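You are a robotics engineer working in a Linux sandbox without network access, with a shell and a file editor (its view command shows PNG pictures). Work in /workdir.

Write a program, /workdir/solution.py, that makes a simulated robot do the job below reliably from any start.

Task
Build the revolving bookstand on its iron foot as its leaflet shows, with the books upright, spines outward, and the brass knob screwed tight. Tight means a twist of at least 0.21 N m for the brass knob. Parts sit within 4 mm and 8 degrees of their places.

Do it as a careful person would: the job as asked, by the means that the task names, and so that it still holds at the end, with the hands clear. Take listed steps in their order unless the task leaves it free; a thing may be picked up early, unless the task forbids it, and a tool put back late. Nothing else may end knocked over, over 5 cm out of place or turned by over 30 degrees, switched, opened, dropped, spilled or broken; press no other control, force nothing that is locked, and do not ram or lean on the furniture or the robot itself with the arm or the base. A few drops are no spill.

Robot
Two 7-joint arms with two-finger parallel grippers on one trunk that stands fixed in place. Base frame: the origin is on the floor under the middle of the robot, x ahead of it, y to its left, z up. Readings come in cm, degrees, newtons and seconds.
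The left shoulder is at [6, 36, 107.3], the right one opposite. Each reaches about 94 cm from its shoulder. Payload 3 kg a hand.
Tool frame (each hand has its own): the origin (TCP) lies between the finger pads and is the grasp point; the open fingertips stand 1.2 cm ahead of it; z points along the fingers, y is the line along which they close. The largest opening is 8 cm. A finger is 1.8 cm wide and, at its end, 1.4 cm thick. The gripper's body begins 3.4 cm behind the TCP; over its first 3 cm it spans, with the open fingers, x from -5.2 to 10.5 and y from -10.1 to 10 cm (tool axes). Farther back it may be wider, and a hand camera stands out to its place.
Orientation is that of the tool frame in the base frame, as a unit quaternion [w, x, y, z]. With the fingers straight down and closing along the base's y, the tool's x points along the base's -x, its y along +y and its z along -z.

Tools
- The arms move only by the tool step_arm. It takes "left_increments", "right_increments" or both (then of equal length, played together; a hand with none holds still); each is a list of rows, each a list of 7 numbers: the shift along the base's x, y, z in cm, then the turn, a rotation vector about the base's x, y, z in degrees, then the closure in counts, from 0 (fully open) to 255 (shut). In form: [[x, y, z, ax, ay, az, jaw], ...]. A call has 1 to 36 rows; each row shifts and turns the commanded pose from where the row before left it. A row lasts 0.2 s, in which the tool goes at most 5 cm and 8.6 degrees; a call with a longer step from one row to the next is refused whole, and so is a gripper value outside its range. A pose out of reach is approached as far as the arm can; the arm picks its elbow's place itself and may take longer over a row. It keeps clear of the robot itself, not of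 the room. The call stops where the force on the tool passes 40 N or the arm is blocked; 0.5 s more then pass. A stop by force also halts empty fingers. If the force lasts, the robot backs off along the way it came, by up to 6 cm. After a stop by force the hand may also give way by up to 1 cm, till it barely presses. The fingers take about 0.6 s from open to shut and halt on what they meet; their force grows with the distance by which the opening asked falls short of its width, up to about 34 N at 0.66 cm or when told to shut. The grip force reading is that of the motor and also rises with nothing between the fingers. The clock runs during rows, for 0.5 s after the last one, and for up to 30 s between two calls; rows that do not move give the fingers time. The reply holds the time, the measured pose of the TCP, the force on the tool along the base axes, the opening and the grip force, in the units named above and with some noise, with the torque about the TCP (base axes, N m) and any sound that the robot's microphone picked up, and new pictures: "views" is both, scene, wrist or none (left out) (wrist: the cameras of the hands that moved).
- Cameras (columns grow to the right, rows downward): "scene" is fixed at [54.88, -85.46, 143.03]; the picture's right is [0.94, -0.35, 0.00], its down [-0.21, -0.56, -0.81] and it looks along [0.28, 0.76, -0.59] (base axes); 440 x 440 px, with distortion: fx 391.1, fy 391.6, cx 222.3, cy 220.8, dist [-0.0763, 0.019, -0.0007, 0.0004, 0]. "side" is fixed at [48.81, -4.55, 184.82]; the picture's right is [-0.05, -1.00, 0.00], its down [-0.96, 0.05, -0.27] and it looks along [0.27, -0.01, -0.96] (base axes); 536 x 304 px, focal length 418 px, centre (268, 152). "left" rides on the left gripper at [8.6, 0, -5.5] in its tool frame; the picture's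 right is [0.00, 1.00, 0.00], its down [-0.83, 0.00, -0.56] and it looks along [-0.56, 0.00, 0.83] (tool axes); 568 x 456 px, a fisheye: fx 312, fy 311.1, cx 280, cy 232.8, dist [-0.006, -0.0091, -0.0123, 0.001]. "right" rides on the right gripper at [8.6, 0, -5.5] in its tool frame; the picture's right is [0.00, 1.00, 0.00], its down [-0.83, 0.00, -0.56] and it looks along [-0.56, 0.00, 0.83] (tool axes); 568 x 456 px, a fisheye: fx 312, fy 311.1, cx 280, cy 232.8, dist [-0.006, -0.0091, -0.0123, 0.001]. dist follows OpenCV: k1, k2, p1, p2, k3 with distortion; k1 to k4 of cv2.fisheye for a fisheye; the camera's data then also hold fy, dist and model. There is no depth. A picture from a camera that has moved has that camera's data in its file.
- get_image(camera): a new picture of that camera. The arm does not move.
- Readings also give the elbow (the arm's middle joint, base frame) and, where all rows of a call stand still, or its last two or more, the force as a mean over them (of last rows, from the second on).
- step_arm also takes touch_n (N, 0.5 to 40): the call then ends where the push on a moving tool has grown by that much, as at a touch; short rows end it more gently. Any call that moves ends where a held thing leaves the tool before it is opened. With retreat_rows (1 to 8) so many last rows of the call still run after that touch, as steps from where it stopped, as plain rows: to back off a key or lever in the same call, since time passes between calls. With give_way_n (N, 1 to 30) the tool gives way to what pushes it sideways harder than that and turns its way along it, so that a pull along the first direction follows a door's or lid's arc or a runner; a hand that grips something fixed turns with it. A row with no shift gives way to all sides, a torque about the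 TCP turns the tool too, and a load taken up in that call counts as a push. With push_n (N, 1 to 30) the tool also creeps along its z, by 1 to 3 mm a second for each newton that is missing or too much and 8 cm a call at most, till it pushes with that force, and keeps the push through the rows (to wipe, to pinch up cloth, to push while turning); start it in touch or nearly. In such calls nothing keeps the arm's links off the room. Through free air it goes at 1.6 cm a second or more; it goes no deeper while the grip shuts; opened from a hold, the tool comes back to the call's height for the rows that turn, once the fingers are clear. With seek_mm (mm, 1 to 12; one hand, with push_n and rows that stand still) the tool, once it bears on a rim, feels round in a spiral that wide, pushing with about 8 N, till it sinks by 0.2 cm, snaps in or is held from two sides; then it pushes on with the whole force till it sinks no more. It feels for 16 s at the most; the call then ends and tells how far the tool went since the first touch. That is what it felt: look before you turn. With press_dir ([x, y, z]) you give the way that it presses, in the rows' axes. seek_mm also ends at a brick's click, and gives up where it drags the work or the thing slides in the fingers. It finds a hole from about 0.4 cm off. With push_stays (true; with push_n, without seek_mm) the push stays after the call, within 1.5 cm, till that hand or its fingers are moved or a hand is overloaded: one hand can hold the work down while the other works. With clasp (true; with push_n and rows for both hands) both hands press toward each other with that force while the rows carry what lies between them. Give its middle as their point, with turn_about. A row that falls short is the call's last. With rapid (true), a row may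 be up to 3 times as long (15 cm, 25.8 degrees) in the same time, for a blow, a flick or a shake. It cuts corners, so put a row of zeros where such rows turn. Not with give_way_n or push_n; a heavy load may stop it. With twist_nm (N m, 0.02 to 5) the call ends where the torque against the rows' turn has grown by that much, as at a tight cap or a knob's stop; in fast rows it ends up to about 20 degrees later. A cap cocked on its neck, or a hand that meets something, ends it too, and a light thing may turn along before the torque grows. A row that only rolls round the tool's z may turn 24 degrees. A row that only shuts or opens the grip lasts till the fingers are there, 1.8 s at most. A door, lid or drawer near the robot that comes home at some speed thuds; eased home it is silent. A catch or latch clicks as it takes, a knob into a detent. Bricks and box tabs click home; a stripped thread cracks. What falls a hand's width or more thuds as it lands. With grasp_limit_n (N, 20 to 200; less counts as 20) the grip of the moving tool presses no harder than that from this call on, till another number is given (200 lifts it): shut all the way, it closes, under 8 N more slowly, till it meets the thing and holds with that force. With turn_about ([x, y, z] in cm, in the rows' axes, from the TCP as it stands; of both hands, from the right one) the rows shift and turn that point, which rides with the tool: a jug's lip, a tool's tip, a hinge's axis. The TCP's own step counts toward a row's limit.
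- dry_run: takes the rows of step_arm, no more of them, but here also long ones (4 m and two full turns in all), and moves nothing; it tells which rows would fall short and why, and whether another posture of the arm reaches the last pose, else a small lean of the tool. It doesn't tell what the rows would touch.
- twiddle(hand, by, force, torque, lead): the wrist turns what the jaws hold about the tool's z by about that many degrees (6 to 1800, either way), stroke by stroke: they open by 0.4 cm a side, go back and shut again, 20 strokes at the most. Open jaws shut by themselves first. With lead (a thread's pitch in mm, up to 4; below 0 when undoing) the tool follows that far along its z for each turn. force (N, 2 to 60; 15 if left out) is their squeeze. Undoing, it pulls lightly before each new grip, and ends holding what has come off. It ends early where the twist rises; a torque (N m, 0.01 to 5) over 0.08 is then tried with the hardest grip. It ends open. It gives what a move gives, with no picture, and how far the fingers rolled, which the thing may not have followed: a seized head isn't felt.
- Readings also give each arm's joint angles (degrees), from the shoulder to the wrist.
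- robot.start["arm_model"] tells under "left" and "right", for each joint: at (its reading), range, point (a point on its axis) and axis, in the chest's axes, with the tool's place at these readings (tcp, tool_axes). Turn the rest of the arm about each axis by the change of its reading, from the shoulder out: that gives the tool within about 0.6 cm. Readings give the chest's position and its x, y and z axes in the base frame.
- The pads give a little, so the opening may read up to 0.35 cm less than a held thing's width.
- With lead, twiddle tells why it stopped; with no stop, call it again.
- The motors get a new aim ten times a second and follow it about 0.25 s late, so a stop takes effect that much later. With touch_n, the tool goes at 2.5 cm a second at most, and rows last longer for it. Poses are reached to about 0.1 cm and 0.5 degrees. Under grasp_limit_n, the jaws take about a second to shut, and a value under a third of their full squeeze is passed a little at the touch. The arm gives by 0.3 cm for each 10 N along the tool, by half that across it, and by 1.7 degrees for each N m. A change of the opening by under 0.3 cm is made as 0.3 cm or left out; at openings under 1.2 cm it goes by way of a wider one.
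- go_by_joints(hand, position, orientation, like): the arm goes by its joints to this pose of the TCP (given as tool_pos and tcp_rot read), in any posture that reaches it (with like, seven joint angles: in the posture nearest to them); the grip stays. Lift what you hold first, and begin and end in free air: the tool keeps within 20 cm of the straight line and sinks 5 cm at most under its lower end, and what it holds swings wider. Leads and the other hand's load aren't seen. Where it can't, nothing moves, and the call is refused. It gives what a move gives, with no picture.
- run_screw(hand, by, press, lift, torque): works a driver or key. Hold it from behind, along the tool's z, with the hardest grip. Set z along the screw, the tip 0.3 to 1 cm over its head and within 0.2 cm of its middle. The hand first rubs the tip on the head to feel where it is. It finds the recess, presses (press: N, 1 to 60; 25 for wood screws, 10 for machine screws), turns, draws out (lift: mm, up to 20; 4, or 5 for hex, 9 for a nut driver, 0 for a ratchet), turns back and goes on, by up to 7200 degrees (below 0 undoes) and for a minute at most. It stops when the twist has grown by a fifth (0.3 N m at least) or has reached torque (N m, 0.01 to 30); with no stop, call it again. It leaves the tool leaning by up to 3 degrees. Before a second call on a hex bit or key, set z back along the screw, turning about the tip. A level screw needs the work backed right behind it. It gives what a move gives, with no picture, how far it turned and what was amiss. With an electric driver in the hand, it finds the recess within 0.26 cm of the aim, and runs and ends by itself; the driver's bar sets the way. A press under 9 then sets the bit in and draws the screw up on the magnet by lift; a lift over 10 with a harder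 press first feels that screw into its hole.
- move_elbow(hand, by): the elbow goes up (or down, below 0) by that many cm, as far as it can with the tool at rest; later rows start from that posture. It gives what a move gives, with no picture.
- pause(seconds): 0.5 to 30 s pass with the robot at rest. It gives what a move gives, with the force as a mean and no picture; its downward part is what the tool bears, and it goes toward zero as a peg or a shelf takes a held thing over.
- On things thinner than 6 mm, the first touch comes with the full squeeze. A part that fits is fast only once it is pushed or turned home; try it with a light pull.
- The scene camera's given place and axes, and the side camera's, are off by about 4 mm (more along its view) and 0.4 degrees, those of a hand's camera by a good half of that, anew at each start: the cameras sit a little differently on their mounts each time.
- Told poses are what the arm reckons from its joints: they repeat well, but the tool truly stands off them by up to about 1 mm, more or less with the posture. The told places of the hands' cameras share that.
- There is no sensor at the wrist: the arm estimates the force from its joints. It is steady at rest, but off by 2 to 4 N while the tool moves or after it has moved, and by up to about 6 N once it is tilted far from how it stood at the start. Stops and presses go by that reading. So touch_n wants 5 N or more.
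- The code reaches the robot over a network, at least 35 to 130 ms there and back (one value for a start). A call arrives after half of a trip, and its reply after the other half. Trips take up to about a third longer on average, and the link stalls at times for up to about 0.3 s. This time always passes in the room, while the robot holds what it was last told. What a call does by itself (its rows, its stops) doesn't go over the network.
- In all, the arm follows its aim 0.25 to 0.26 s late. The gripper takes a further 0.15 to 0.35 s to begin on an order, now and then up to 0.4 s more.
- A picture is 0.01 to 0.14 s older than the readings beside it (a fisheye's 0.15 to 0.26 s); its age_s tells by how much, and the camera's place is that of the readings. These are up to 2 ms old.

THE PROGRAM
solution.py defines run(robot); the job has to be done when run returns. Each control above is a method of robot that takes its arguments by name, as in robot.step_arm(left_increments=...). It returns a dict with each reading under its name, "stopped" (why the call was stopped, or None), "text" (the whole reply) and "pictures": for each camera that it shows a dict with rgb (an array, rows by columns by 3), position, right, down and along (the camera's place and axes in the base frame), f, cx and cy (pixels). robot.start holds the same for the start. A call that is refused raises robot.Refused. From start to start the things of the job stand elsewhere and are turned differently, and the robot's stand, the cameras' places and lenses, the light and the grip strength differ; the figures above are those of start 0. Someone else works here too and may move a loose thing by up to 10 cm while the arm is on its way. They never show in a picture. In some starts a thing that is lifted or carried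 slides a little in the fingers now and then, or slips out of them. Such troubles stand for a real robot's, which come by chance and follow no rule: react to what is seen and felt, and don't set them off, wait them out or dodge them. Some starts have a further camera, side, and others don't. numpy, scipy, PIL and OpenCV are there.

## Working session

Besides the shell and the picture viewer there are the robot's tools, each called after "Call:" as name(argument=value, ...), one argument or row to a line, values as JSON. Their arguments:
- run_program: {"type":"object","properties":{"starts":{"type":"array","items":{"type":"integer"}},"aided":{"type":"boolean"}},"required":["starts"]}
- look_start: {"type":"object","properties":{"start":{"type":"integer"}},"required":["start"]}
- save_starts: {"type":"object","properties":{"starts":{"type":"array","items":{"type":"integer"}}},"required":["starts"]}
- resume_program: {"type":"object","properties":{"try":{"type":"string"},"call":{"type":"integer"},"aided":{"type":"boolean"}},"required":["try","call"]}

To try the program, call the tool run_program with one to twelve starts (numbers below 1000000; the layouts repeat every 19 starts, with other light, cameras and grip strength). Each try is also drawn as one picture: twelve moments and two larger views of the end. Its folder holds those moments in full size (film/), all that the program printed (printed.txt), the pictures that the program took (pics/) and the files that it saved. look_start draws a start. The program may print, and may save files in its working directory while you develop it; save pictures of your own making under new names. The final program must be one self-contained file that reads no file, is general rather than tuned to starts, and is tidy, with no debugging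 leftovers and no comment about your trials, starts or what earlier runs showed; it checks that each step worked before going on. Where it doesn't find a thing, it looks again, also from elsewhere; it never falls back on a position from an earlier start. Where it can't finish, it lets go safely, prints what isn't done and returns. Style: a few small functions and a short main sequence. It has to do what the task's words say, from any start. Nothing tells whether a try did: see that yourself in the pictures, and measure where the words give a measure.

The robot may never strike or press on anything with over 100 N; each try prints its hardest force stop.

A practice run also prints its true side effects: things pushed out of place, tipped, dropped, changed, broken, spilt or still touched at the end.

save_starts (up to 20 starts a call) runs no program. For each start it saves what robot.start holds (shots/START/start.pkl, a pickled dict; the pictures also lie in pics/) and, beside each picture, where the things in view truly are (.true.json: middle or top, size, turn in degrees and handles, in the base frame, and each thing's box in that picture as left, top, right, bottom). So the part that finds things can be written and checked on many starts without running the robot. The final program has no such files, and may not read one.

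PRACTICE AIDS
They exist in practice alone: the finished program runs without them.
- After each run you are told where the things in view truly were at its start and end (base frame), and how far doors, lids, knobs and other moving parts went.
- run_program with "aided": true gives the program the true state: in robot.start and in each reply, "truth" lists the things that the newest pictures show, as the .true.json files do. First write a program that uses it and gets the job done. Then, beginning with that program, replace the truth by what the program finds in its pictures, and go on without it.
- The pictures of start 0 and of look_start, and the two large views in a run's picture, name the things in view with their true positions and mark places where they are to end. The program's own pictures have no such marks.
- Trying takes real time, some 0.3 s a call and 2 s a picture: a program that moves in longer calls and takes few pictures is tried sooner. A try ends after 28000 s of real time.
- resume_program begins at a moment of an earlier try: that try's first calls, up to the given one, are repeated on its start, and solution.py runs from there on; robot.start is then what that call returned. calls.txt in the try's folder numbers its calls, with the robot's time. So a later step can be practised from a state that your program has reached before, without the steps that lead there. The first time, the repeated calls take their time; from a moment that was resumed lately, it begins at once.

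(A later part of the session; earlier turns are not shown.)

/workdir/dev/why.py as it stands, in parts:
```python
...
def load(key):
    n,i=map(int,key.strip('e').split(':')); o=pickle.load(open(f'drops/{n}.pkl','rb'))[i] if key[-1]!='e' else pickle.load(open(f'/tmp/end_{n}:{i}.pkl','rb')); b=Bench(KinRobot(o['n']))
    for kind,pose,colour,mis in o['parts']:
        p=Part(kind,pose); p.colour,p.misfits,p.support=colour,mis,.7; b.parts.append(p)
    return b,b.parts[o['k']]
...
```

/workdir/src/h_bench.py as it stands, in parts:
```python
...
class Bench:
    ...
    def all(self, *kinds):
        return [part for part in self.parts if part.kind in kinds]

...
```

View /workdir/v/a.png

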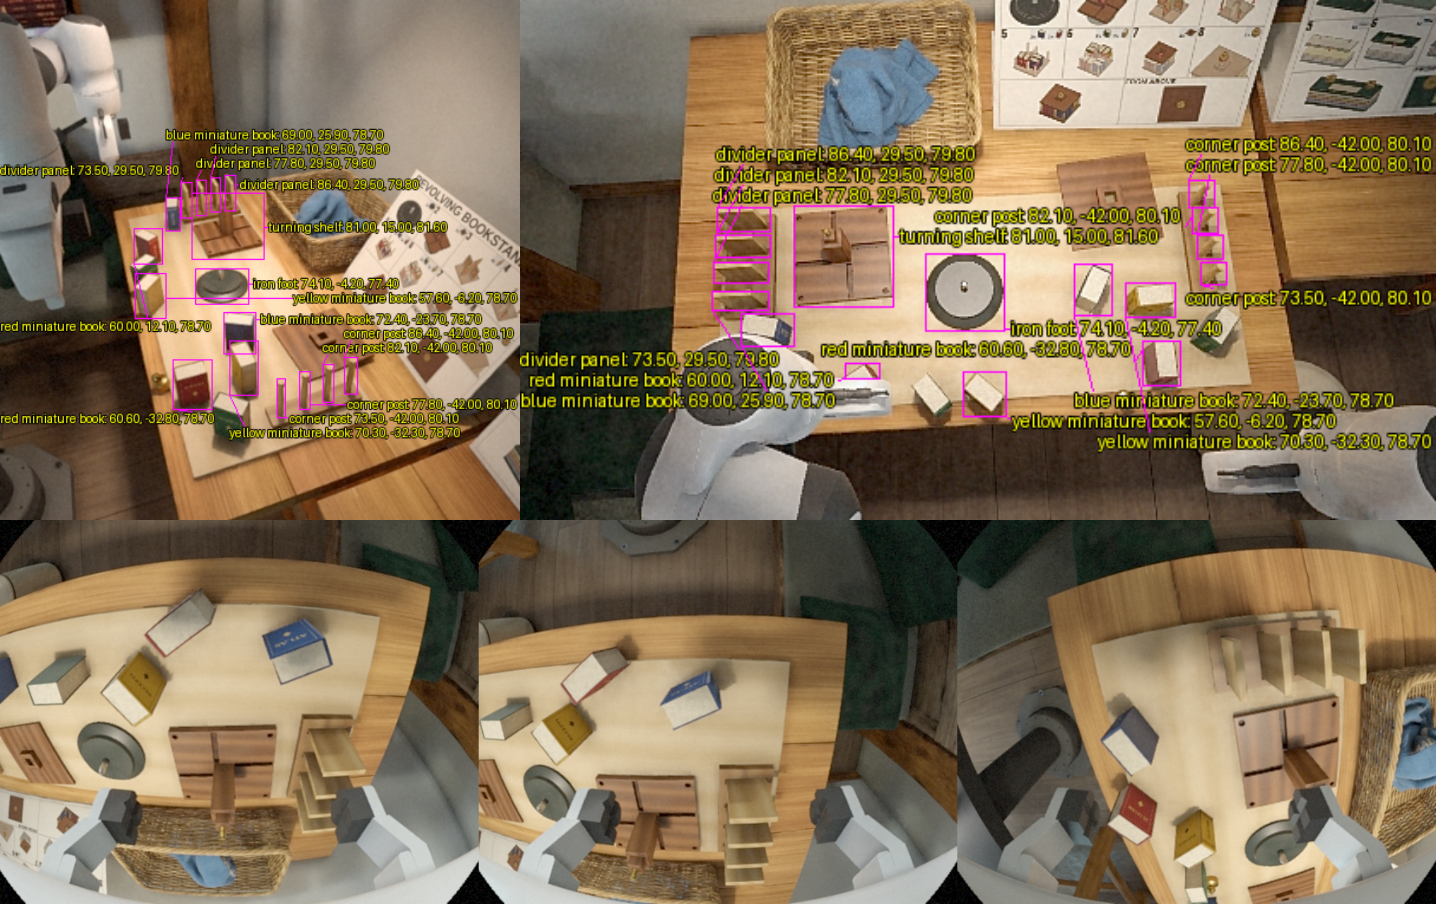

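```bash
cd /workdir/dev && ls ../keep/056_start96/pics | head -8; cat > _a.py <<'EOF'
import cv2,numpy as np,json,glob
ims=[]
for g in sorted(glob.glob('/workdir/shots/*/pics/*scene.png'))+glob.glob('/workdir/keep/056_start96/pics/*scene.png'):
    j=json.load(open(g[:-4]+'.json')); d=np.array([35,66,110.])-j['position']; u=np.array([d@j['right'],d@j['down']])/(d@j['along'])*j['f']+[j['cx'],j['cy']]
    print(g.split('/')[3],np.round(j['position']),u.round(),end='; ')
    im=cv2.imread(g)
    if (u>-10).all() and (u<np.array(im.shape[1::-1])+10).all():
        im=np.uint8(255*(im/255.)**.6); cv2.circle(im,tuple(u.astype(int).tolist()),5,(0,0,255),-1); ims.append(cv2.resize(im,(440,440)))
print(len(ims)); ims=ims[:6]; ims+=[ims[0]*0]*(-len(ims)%3)
cv2.imwrite('/workdir/v/a.png',np.vstack([np.hstack(ims[i:i+3]) for i in range(0,len(ims),3)]))
EOF
python3 _a.py
```

```text
000_left.json
000_left.png
000_right.json
000_right.png
000_scene.json
000_scene.png
000_side.json
000_side.png
0 [ 55. -85. 143.] [ 5. 58.]; 1 [ 33. -75. 201.] [-94.  61.]; 10 [ 61. -70. 162.] [-12.  31.]; 11 [ 43. -54. 173.] [-171.   89.]; 12 [ -43. -160.  206.] [ 35. 153.]; 13 [ 77. -90. 141.] [103.  22.]; 14 [ 34. -91. 164.] [-32.  64.]; 15 [ 46. -59. 172.] [-84.  54.]; 16 [ 21.  65. 138.] [ 13. 564.]; 17 [ 69. -72. 161.] [36. 12.]; 18 [ 49. -64. 170.] [-70.  49.]; 2 [ 53. -68. 171.] [-71.  28.]; 3 [ 45. -61. 168.] [-71.  60.]; 4 [ 30.  55. 179.] [122. 757.]; 5 [  75. -118.  166.] [127.  23.]; 6 [ 99. -74. 155.] [230.  -8.]; 7 [ 42. -81. 150.] [-118.   69.]; 8 [ 85. -80. 159.] [185.  -4.]; 9 [ 61. -85. 147.] [30. 56.]; 056_start96 [102.  41. 169.] [703. 364.]; 8
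```

View /workdir/v/a.png

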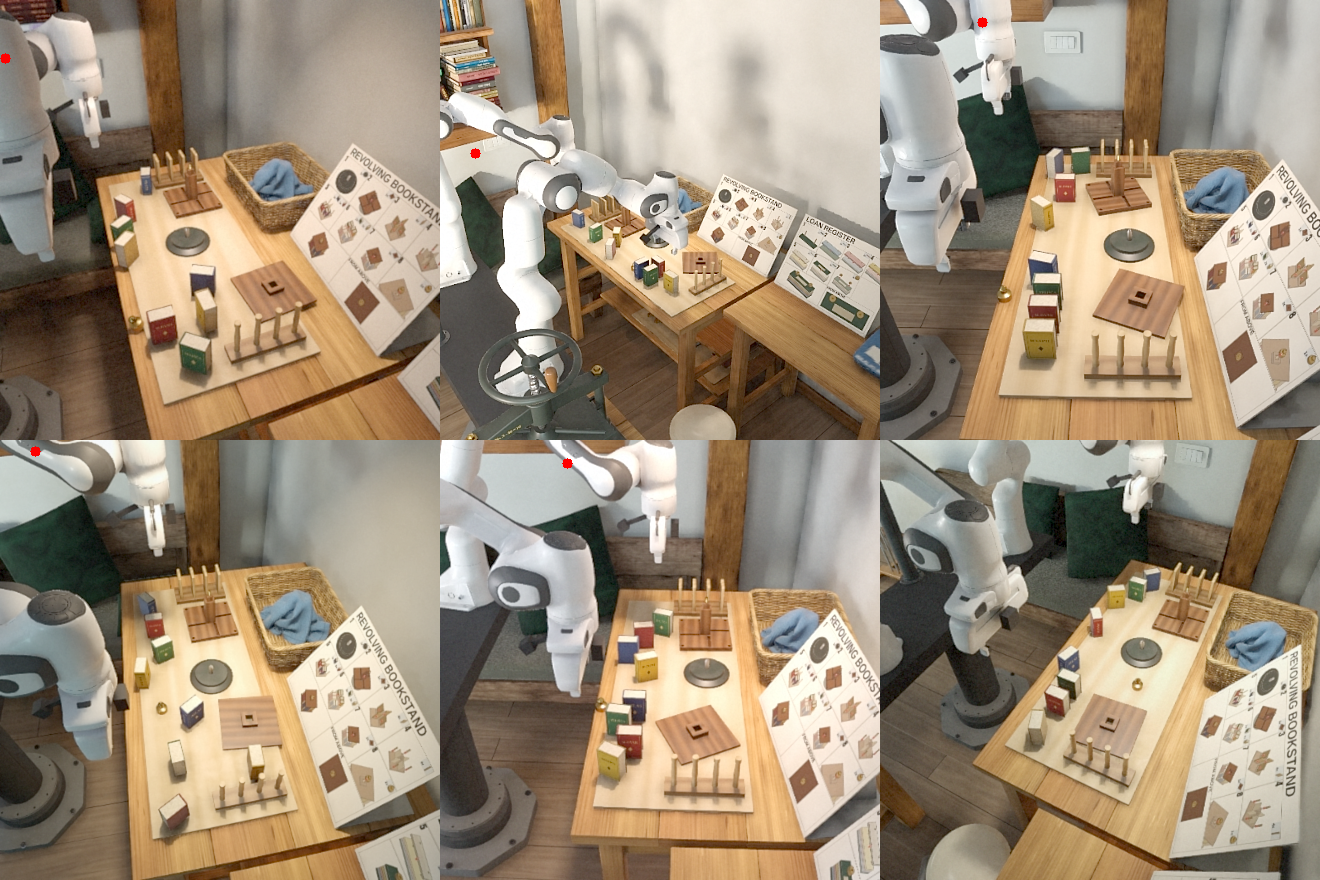

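```bash
cd /workdir && ls && wc -l src/* && cat dev/build.sh && free -m && ps aux | grep python | head
```

```text
dev
keep
log.txt
pics
runs
shots
solution.py
src
start0
v
   97 src/a_base.py
  167 src/b_shapes.py
  280 src/c_vision.py
  142 src/d_arm.py
   79 src/e_books.py
  148 src/f_find.py
  229 src/g_plan.py
  253 src/h_bench.py
  232 src/i_hands.py
  290 src/j_job.py
 1917 total
#!/bin/sh
# usage: dev/build.sh out [extra files]
out=$1; shift; cd /workdir; cat src/[a-z]_*.py "$@" > $out
               total        used        free      shared  buff/cache   available
Mem:            3984         392        3348          13         485        3592
Swap:              0           0           0
agent    32565  0.0  0.0   4320  2692 ?        S    20:10   0:00 grep python
```

```bash
cd /workdir && cat src/a_base.py src/d_arm.py
```

```text
"""Build the revolving bookstand with two arms and their hand cameras.

Lengths are in cm and angles in degrees, in the base frame; poses are 4 x 4 matrices.
"""
import collections
import contextlib
import functools
import itertools

import cv2
import numpy as np
from scipy import linalg, ndimage, optimize, spatial
from scipy.spatial.transform import Rotation


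class Trouble(Exception):
    """A step didn't go as planned."""


class Slip(Trouble):
    def __init__(self, part):
        super().__init__(f"the {part} slipped out of the fingers")
        self.part = part


# ---------------------------------------------------------------- geometry

def shift(x=0.0, y=0.0, z=0.0):
    pose = np.eye(4)
    pose[:3, 3] = x, y, z
    return pose


def turn(x=0.0, y=0.0, z=0.0):
    """The pose of a rotation vector."""
    pose = np.eye(4)
    pose[:3, :3] = Rotation.from_rotvec([x, y, z], degrees=True).as_matrix()
    return pose


def spins(step, stop=360):
    return np.array([turn(z=angle) for angle in np.arange(0, stop, step)])


def carry_points(pose, points):
    return points @ np.swapaxes(pose[..., :3, :3], -1, -2) + pose[..., None, :3, 3]


def nudged(pose, step):
    """The pose shifted by step[:3] and turned about its own origin by step[3:]."""
    moved = turn(*step[3:]) @ pose
    moved[:3, 3] = pose[:3, 3] + step[:3]
    return moved


def step_between(start, end):
    spin = Rotation.from_matrix(end[:3, :3] @ start[:3, :3].T)
    return np.r_[end[:3, 3] - start[:3, 3], spin.as_rotvec(degrees=True)]


def length(vectors):
    return np.linalg.norm(vectors, axis=-1)


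def unit(vectors):
    return vectors / np.maximum(length(vectors), 1e-9)[..., None]


def dot(a, b):
    return np.sum(a * b, axis=-1)


def wrap(angle, period=360):
    return (angle + period / 2) % period - period / 2


def tilt_of(pose):
    return np.degrees(np.arccos(np.clip(pose[..., 2, 2], -1, 1)))


def yaw_of(pose):
    return np.degrees(np.arctan2(pose[..., 1, 0] - pose[..., 0, 1], pose[..., 0, 0] + pose[..., 1, 1]))


def levelled(pose):
    """The pose rolled about its z till its y lies level."""
    return pose @ turn(z=np.degrees(np.arctan2(pose[2, 1], pose[2, 0])))


UP = np.array([0.0, 0.0, 1.0])
FINGERS_DOWN = np.diag([-1.0, 1.0, -1.0, 1.0])
inverse = np.linalg.inv


def hand_pose(x, y, z, yaw=0.0, pitch=0.0):
    """Fingers down and the camera looking towards yaw; pitch leans the fingertips that way too."""
    return shift(x, y, z) @ turn(z=yaw) @ turn(y=-pitch) @ FINGERS_DOWN


# ---------------------------------------------------------------- arms

class Arm:
    """One arm: where it can go, and moves that keep track of its commanded pose."""

    UPPER, FORE, FORE_BEND, WRIST_OFFSET, WRIST_TO_TCP = 32.66, 39.28, 12.1, 8.8, 21.04

    def __init__(self, robot, side):
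        self.robot, self.side = robot, side
        self.sign = 1 if side == "left" else -1
        model = robot.start["arm_model"][side]
        self.shoulder = np.add(robot.start["chest position"], model["point"][0])
        self.roll_range = model["range"][6]
        self.jaw, self.mount, self.heard = 0, np.eye(4), False
        self.load = self.hold = self.source = None
        self.read(robot.start)
        self.aim = self.pose

    def read(self, reply):
        w, x, y, z = reply[self.side + "_tcp_rot"]
        self.pose = shift(*reply[self.side + "_tool_pos"])
        self.pose[:3, :3] = Rotation.from_quat([x, y, z, w]).as_matrix()
        self.opening = reply[self.side + "_opening"]
        self.wound_up = abs(reply[self.side + "_joint angles"][2]) > 45
        self.stopped = reply["stopped"] or ("out of reach" if "hand out of reach" in reply["text"] else None)
        self.heard |= "heard: thud" in reply["text"]
        if self.load:
            self.load.pose = self.pose @ self.hold

    def links(self, poses):
        """With the elbow up: the wrist as seen from the shoulder, and the ways that the links on either side of it run."""
        fingers = poses[..., :3, 2]
        flange = poses[..., :3, 3] - self.WRIST_TO_TCP * fingers - self.shoulder
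        forearm = unit(flange * [1, 1, 0]) - 0.6 * UP
        for _ in range(4):
            outward = unit(forearm - dot(forearm, fingers)[..., None] * fingers)
            wrist = flange - self.WRIST_OFFSET * outward
            span = length(wrist)
            cosine = (span ** 2 + self.FORE ** 2 - self.UPPER ** 2) / (2 * span * self.FORE)
            slope = np.arcsin(wrist[..., 2] / span) - np.arccos(np.clip(cosine, -1, 1)) - np.radians(self.FORE_BEND)
            forearm = unit(wrist * [1, 1, 0]) * np.cos(slope)[..., None] + UP * np.sin(slope)[..., None]
        return wrist, forearm, outward

    def wrist_points(self, poses):
        """Points under the bulk of the wrist, which hangs low when the hand leans."""
        wrist, forearm, outward = self.links(poses)
        axle = np.cross(outward, poses[..., :3, 2])
        return self.shoulder - 6 * UP + np.stack([wrist + side * axle - back * forearm for side in (-8, 0, 8) for back in (0, 8)], -2)

    def posture(self, poses):
        """The wrist's distance from the shoulder, its bend and its roll."""
        wrist, forearm, outward = self.links(poses)
        bend = np.degrees(np.arccos(np.clip(dot(forearm, poses[..., :3, 2]), -1, 1)))
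        roll = np.degrees(np.arctan2(-dot(outward, poses[..., :3, 1]), -dot(outward, poses[..., :3, 0])))
        middle = np.mean(self.roll_range)
        return length(wrist), bend, middle + wrap(self.sign * roll - middle)

    def reaches(self, poses, reserve=0.7):
        span, bend, roll = self.posture(poses)
        (low, high), spare = self.roll_range, 8 + 2 * np.maximum(32 - bend, 0)
        return (span < self.UPPER + self.FORE - reserve) & (bend > 14) & (roll > low + spare) & (roll < high - spare)

    def strain(self, poses):
        """What speaks against poses on the other arm's side, or with the fingers so flat that the forearm has to turn over."""
        forearm = self.links(poses)[1]
        below = unit(forearm * forearm[..., 2:] - UP)
        return np.maximum(-self.sign * poses[..., 1, 3], 0) / 15 + 20 * np.maximum(0.27 - dot(below, poses[..., :3, 2]), 0)

    def drawn_in(self, poses):
        """The poses, those that are too far away shifted towards the shoulder."""
        poses = poses.copy()
        for _ in range(2):
            wrist = self.links(poses)[0]
            poses[:, :2, 3] -= unit(wrist[:, :2]) * np.maximum(length(wrist) + 0.35 - self.UPPER - self.FORE, 0)[:, None]
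        return poses

    def coordinates(self, pose):
        """Position, lean and yaw of a hand pose, the yaw unwound as the wrist has to take it."""
        upright, (x, y, _) = pose @ FINGERS_DOWN, pose[:3, 3] - self.shoulder
        rolled, middle = np.degrees(np.arctan2(y, x)) + self.sign * np.array([self.posture(pose)[2], np.mean(self.roll_range)])
        rough = rolled if abs(wrap(yaw_of(upright) - rolled)) < 90 else middle
        lean = unit(np.cross(UP, upright[:3, 2]))[:2] * tilt_of(upright)
        return np.r_[pose[:3, 3], lean, rough + wrap(yaw_of(upright) - rough)]

    def between(self, start, end, stride=2.5, pace=7.5):
        """Poses from start to end, a row apart."""
        first, last = self.coordinates(start), self.coordinates(end)
        if length((last - first)[:2]) < 8 and abs(wrap(last[5] - first[5])) < 35:
            last[5] = first[5] + wrap(last[5] - first[5])
        count = int(np.ceil(max(length((last - first)[:3]) / stride, length((last - first)[3:]) / pace, 1)))
        steps = np.linspace(first, last, count + 1)[1:]
        leans = Rotation.from_rotvec(steps[:, 3:] * [1, 1, 0], degrees=True)
        poses = np.tile(np.eye(4), (count, 1, 1))
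        poses[:, :3, :3] = (leans * Rotation.from_rotvec(steps[:, 3:] * UP, degrees=True)).as_matrix()
        poses[:, :3, 3] = steps[:, :3]
        return poses @ FINGERS_DOWN

    def rows(self, legs, stride, pace):
        rows, last = [], self.aim
        for leg in legs:
            poses = np.reshape(leg, (-1, 4, 4))
            for waypoint in [*poses, poses[-1]]:
                for pose in self.between(last, waypoint, stride, pace):
                    rows.append([*map(float, step_between(last, pose)), self.jaw])
                    last = pose
        return rows, last

    def move(self, *legs, stride=3.5, pace=7.5, **options):
        """Go along the legs, each one pose or several, with a short halt after each; stride and pace
        are a row's longest shift and turn. Tells whether the hand got to the end."""
        rows, end = self.rows(legs or [self.aim], stride, pace)
        for first in range(0, len(rows), 36):
            self.read(self.robot.step_arm(**{self.side + "_increments": rows[first:first + 36]}, **options))
            if self.stopped:
                break
        off = length(step_between(self.pose, end).reshape(2, 3))
        self.aim = self.pose if self.stopped or (off > (0.12, 0.7)).any() else end
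        if self.load and self.opening < 0.3:
            lost, self.load = self.load, None
            raise Slip(lost)
        return not self.stopped and (off < (0.7, 3)).all()

    def go(self, *legs, **options):
        if not self.move(*legs, **options):
            raise Trouble(f"the {self.side} hand didn't get through ({self.stopped})")

    def unwind(self):
        """Bring the elbow back over the shoulder, with the hand where it is."""
        x, y, z, w = Rotation.from_matrix(self.pose[:3, :3]).as_quat().tolist()
        with contextlib.suppress(self.robot.Refused):
            self.read(self.robot.go_by_joints(hand=self.side, position=self.pose[:3, 3].tolist(),
                                              orientation=[w, x, y, z], like=[-16, -18, 0, 140, 0, 58, -16]))
        self.aim = self.pose

    def grip(self, opening):
        self.jaw = int(np.clip(round(255 * (1 - opening / 8)), 0, 255))
        self.move()

    def view(self):
        return View(self.robot.get_image(camera=self.side)["pictures"][self.side], self)
```

```bash
cd /workdir && cat src/h_bench.py
```

```text
# ---------------------------------------------------------------- the leaflet

# A part's place on the shelf (the shelf's own: on the foot), where it comes in from, and how deep it sinks.
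Place = collections.namedtuple("Place", "kind colour pose entry depth")
STEPS = [[Place("shelf", None, shift(z=2), (0, 0, 3.9), 3.1)],
         [Place("divider", None, bay @ shift(4.475, 1.095, 0.4), (1.2, 0, 1.8), 1.0) for bay in QUARTERS],
         [Place("post", None, bay @ shift(6.6, -6.6, 0.5), (0.9, -0.9, 1.7), 0.9) for bay in QUARTERS],
         *[[Place("book", colour, QUARTERS[COLOURS.index(colour)] @ shift(4.45, side, 1.4), (5, 0, 0.7), 0)]
           for colour in ("blue", "red", "green", "yellow") for side in (-1.03, -4.24)],
         [Place("top", None, shift(z=10), (0, 0, 4.2), 2.0)],
         [Place("knob", None, shift(z=12.17), (0, 0, 2.2), 1.25)]]
PLACES = [place for step in STEPS for place in step]
BOOK_PLACES = [place for place in PLACES if place.kind == "book"]
STICKING_OUT = shift(x=2)

VIEWPOINTS = {"left": [(62, 24, 0), (67, 6, 0), (73, 8, -90), (77, -3, -180), (80, 20, -180), (71, 26, -100)],
              "right": [(64, -37, 0), (69, -19, 0), (75, -17, 90), (75, -15, 180), (82, -33, 180), (69, -39, 100)]}


# ---------------------------------------------------------------- the bench

class Bench:
    """What the robot knows of the parts, and how it learns more."""

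    def __init__(self, robot):
        self.robot, self.arms = robot, [Arm(robot, side) for side in ("left", "right")]
        self.parts, self.ghosts, self.room, self.surveyed, self.tight = [], [], None, False, False
        self.setbacks, self.random = 0, np.random.default_rng(1)

    def all(self, *kinds):
        return [part for part in self.parts if part.kind in kinds]

    def one(self, kind):
        if not self.all(kind):
            raise Trouble(f"can't find the {kind}")
        return self.all(kind)[0]

    def luck(self, size):
        """Noise for the planner, so that it doesn't repeat what has just failed."""
        return self.random.uniform(0, np.clip(1.5 * (self.setbacks - 0.7), 0, 12), size)

    # ------------------------------------------------------------ the stand

    def base(self, place):
        return self.one("foot" if place.kind == "shelf" else "shelf")

    def occupant(self, place):
        if not self.all("foot" if place.kind == "shelf" else "shelf"):
            return None
        pose, parts = self.base(place).pose @ place.pose, self.all(place.kind)
        if place.kind == "shelf":
            return next((part for part in parts if (np.abs(part.pose - pose)[:3, 3] < (2, 2, 0.5)).all()), None)
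        if place.kind == "knob" and not self.tight:
            return None
        return next((part for part in parts if part.colour == place.colour and part.is_at(pose, 0.38, 7)), None)

    def sticking_out(self, place):
        """The book that stands part way in this place, if any."""
        pose = self.one("shelf").pose @ place.pose
        return next((book for book in self.all("book") for out in np.arange(0.3, 3.1, 0.2)
                     if book.colour == place.colour and book.is_at(pose @ shift(out), 0.45, 10)), None)

    def placed(self):
        return [part for part in map(self.occupant, PLACES) if part]

    def riders(self):
        """The parts that rest on the shelf, and the foot under it."""
        if not self.occupant(PLACES[0]):
            return []
        back = inverse(self.one("shelf").pose)
        stand = np.array([[(0, 0, 9), (8, 8, 7.5)], [(0, 0, 0.5), (2, 2, 1)]])
        held = [arm.load for arm in self.arms]
        return [part for part in self.parts if part.kind != "shelf" and part not in held
                and inside(carry_points(back, part.middle()[None]), stand)]

    @contextlib.contextmanager
    def moving_shelf(self):
        """What rests on the shelf goes along with what is done to its pose meanwhile."""
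        shelf, riders = self.one("shelf"), self.riders()
        before = shelf.pose
        try:
            yield shelf
        finally:
            for part in riders:
                part.pose = shelf.pose @ inverse(before) @ part.pose

    def landmark(self):
        """What shows best of the stand."""
        return self.occupant(PLACES[-2]) or self.one("shelf")

    def follow_stand(self, views, guesses=()):
        """Fit the stand anew, also from these guesses of its landmark's pose, and tell how well the views
        bear it out. Where they show little of it, it is taken to be where it was."""
        landmark = self.landmark()
        found, others = landmark.twin(), [part for part in self.parts if part is not landmark]
        fit([found], views, others)
        if found.seen < 25:
            return SURE
        if found.support < 0.55:
            guesses = [*guesses, *(shift(*0.25 * offset) @ landmark.pose for offset in SPIRAL[1:8])]
        refit(found, [found.pose, *guesses], views, others, bias=0.06)
        with self.moving_shelf() as shelf:
            shelf.pose = found.pose @ inverse(landmark.pose) @ shelf.pose
        return found.support

    def find_stand(self, views):
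        """Tells whether the stand is to be seen, however it has been turned or moved."""
        landmark = self.landmark()
        turned = landmark.pose @ turn(z=-45) @ spins(3, 90)
        if self.follow_stand(views, turned[::2]) < SURE:
            centred = shift(*-turned[0, :2, 3]) @ turned
            self.follow_stand(views, Sweep(views, []).proposals([Part(landmark.kind, np.eye(4))], centred, 6))
        return self.follow_stand(views) > LIKELY

    def name_bays(self):
        """Of the shelf's four like poses, take the one that has the most books in their bays, or the easiest."""
        shelf = self.one("shelf")
        poses = shelf.pose @ QUARTERS
        worth = -0.1 * detours(self, poses)
        for index, shelf.pose in enumerate(poses):
            worth[index] += sum(bool(self.occupant(place) or self.sticking_out(place)) for place in BOOK_PLACES)
        shelf.pose = poses[worth.argmax()]

    # ------------------------------------------------------------ moving about

    def relief(self, without=(), margin=0.25, reserved=()):
        return Relief([part for part in [*self.parts, *reserved] if part not in without], margin)

    def park(self, arm):
        home = hand_pose(48, 48 * arm.sign, 105)
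        if length(arm.aim[:3, 3] - home[:3, 3]) > 2:
            arm.go(*plan_route(arm, home, self.relief(margin=1)))
        if arm.wound_up:
            arm.unwind()

    def travel(self, arm, end, alone=True):
        """Bring the hand to end, gently where it comes down among the parts."""
        for other in self.arms:
            if (arm.wound_up and not arm.load) if other is arm else alone:
                self.park(other)
        rise, across = plan_route(arm, end, self.relief([arm.load], 0.75))
        near = shift(z=min(across[-1, 2, 3] - end[2, 3], 3)) @ end
        arm.go(rise, across, near, stride=2.6 if arm.load else 3.8)
        if near[2, 3] > end[2, 3] + 0.05:
            arm.go(end, touch_n=10)

    # ------------------------------------------------------------ looking

    def tour(self, scatter):
        """Pictures of the whole bench, from viewpoints that are scattered by so much."""
        views = []
        for arm in self.arms:
            self.park(arm)
        for arm in self.arms:
            arm.jaw = 0
            for viewpoint in VIEWPOINTS[arm.side]:
                x, y, yaw = viewpoint + scatter * self.random.uniform((-6, -7, -20), (1, 7, 20))
                pose = hand_pose(x, y, 100, yaw, -15)
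                if arm.reaches(pose):
                    arm.go(pose)
                    views.append(arm.view())
            self.park(arm)
        return views

    def close_ups(self, part):
        """Pictures of a part from several sides, by the arm that is best placed for them."""
        hands = np.array([hand_pose(*part.middle() + 9 * UP, yaw, lean) for lean in (0, 20) for yaw in range(-180, 180, 30)])
        hands[:, 2, 3] += 1.5 + lifts(hands, 8, self.relief(margin=1.5))
        arm = max(self.arms, key=lambda arm: arm.reaches(hands, 2).sum() + arm.sign * hands[0, 1, 3] / 100)
        within = arm.reaches(hands, 2)
        within[12:] &= within[:12].sum() < 3
        hands, views = sorted(hands[within], key=lambda hand: arm.coordinates(hand)[5]), []
        for hand in hands[::len(hands) // 3 or 1]:
            self.travel(arm, hand)
            views.append(arm.view())
        return views

    def survey(self):
        """Look over the bench till all the parts are found, and closely at those that are in doubt."""
        views, examined = self.tour(0), []
        for rounds_left in range(4, -1, -1):
            complete, placed = self.recognise(views), self.placed()
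            doubtful = [part for part in self.parts if part.kind not in FIXTURES and part not in placed
                        and (part.support < (LIKELY if part.kind == "post" else SURE) or tilt_of(part.pose) > 6 or part in self.riders() and part.kind != "foot")
                        and all(length(part.middle() - spot) > 3 for spot in examined)][:2]
            if not rounds_left or len(views) > 36 or (complete and not doubtful):
                break
            examined += [part.middle() for part in doubtful]
            views += [view for part in doubtful for view in self.close_ups(part)] or self.tour(1)
        if not self.room and len(self.parts) == sum(COUNTS.values()):
            self.room = Sweep(views, self.parts)
            for view in views:
                view.explain(self.parts, 7)
        self.surveyed = True
        for arm in self.arms:
            arm.heard = False

    def recognise(self, views):
        for view in views:
            view.explain([])
        if not self.all("shelf"):
            self.parts += [part for part in calibrate(views) if not any(map(part.overlaps, self.parts))]
        search = Search(views, self.ghosts, self.room)
        if self.occupant(PLACES[0]) and self.find_stand(views):
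            hidden_by_top = bool(self.occupant(PLACES[-2]))
            search.found = [self.one("foot")] + [part for part in self.placed() if part.kind != "knob" and (
                hidden_by_top or part.kind == "shelf" or still_seated(part, views, self.parts))]
        search.consider([part for part in self.parts if part not in search.found], self.parts, LIKELY)
        self.parts = search.found
        for kind in filter(search.missing, ("divider rack", "post rack")):
            search.seek_rack(kind)
        search.seek(standing, ("shelf", "top", "foot", "mat", "table"), LIKELY)
        search.consider([part for part in self.expected() if search.missing(part.kind)], self.parts, LIKELY)
        for stances in (standing, lying, leaning):
            search.seek(stances, COUNTS)
        search.make_do()
        for book in self.all("book"):
            read_book(book, views, self.parts)
        if self.all("book") and self.all("shelf"):
            name_colours(self.all("book"))
            self.name_bays()
        return not any(map(search.missing, COUNTS))

    def expected(self):
        """Parts as they would stand in the racks and on the stand."""
        parts = [part for rack in self.all("divider rack", "post rack") for part in rack_parts(rack)]
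        for place in PLACES:
            if self.all("foot") and self.all("shelf"):
                parts += [Part(place.kind, self.base(place).pose @ place.pose @ shift(z=lift))
                          for lift in (0, place.depth) if place.depth or not lift]
        return [part for part in parts if not any(map(part.overlaps, self.parts))]

    def check(self, arm, part, place):
        """Look whether a part that was just put in its place sits there."""
        view, part.pose = arm.view(), self.base(place).pose @ place.pose
        self.follow_stand([view])
        if not still_seated(part, [view], self.parts):
            raise Trouble(f"the {part} doesn't seem to sit in its place")

    def confirm(self, arm, part):
        """Look at a part from where the hand is, and correct its pose."""
        view = arm.view()
        if part in self.riders():
            self.follow_stand([view])
        before = part.pose
        with self.moving_shelf() if part.kind == "shelf" else contextlib.nullcontext():
            refit(part, [shift(*0.17 * offset) @ before for offset in SPIRAL], [view], self.parts)
        if part.support < POSSIBLE and part.seen > 6:
            self.ghosts.append(Part(part.kind, before))
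            raise Trouble(f"the {part} isn't where it was expected")
        return view
```

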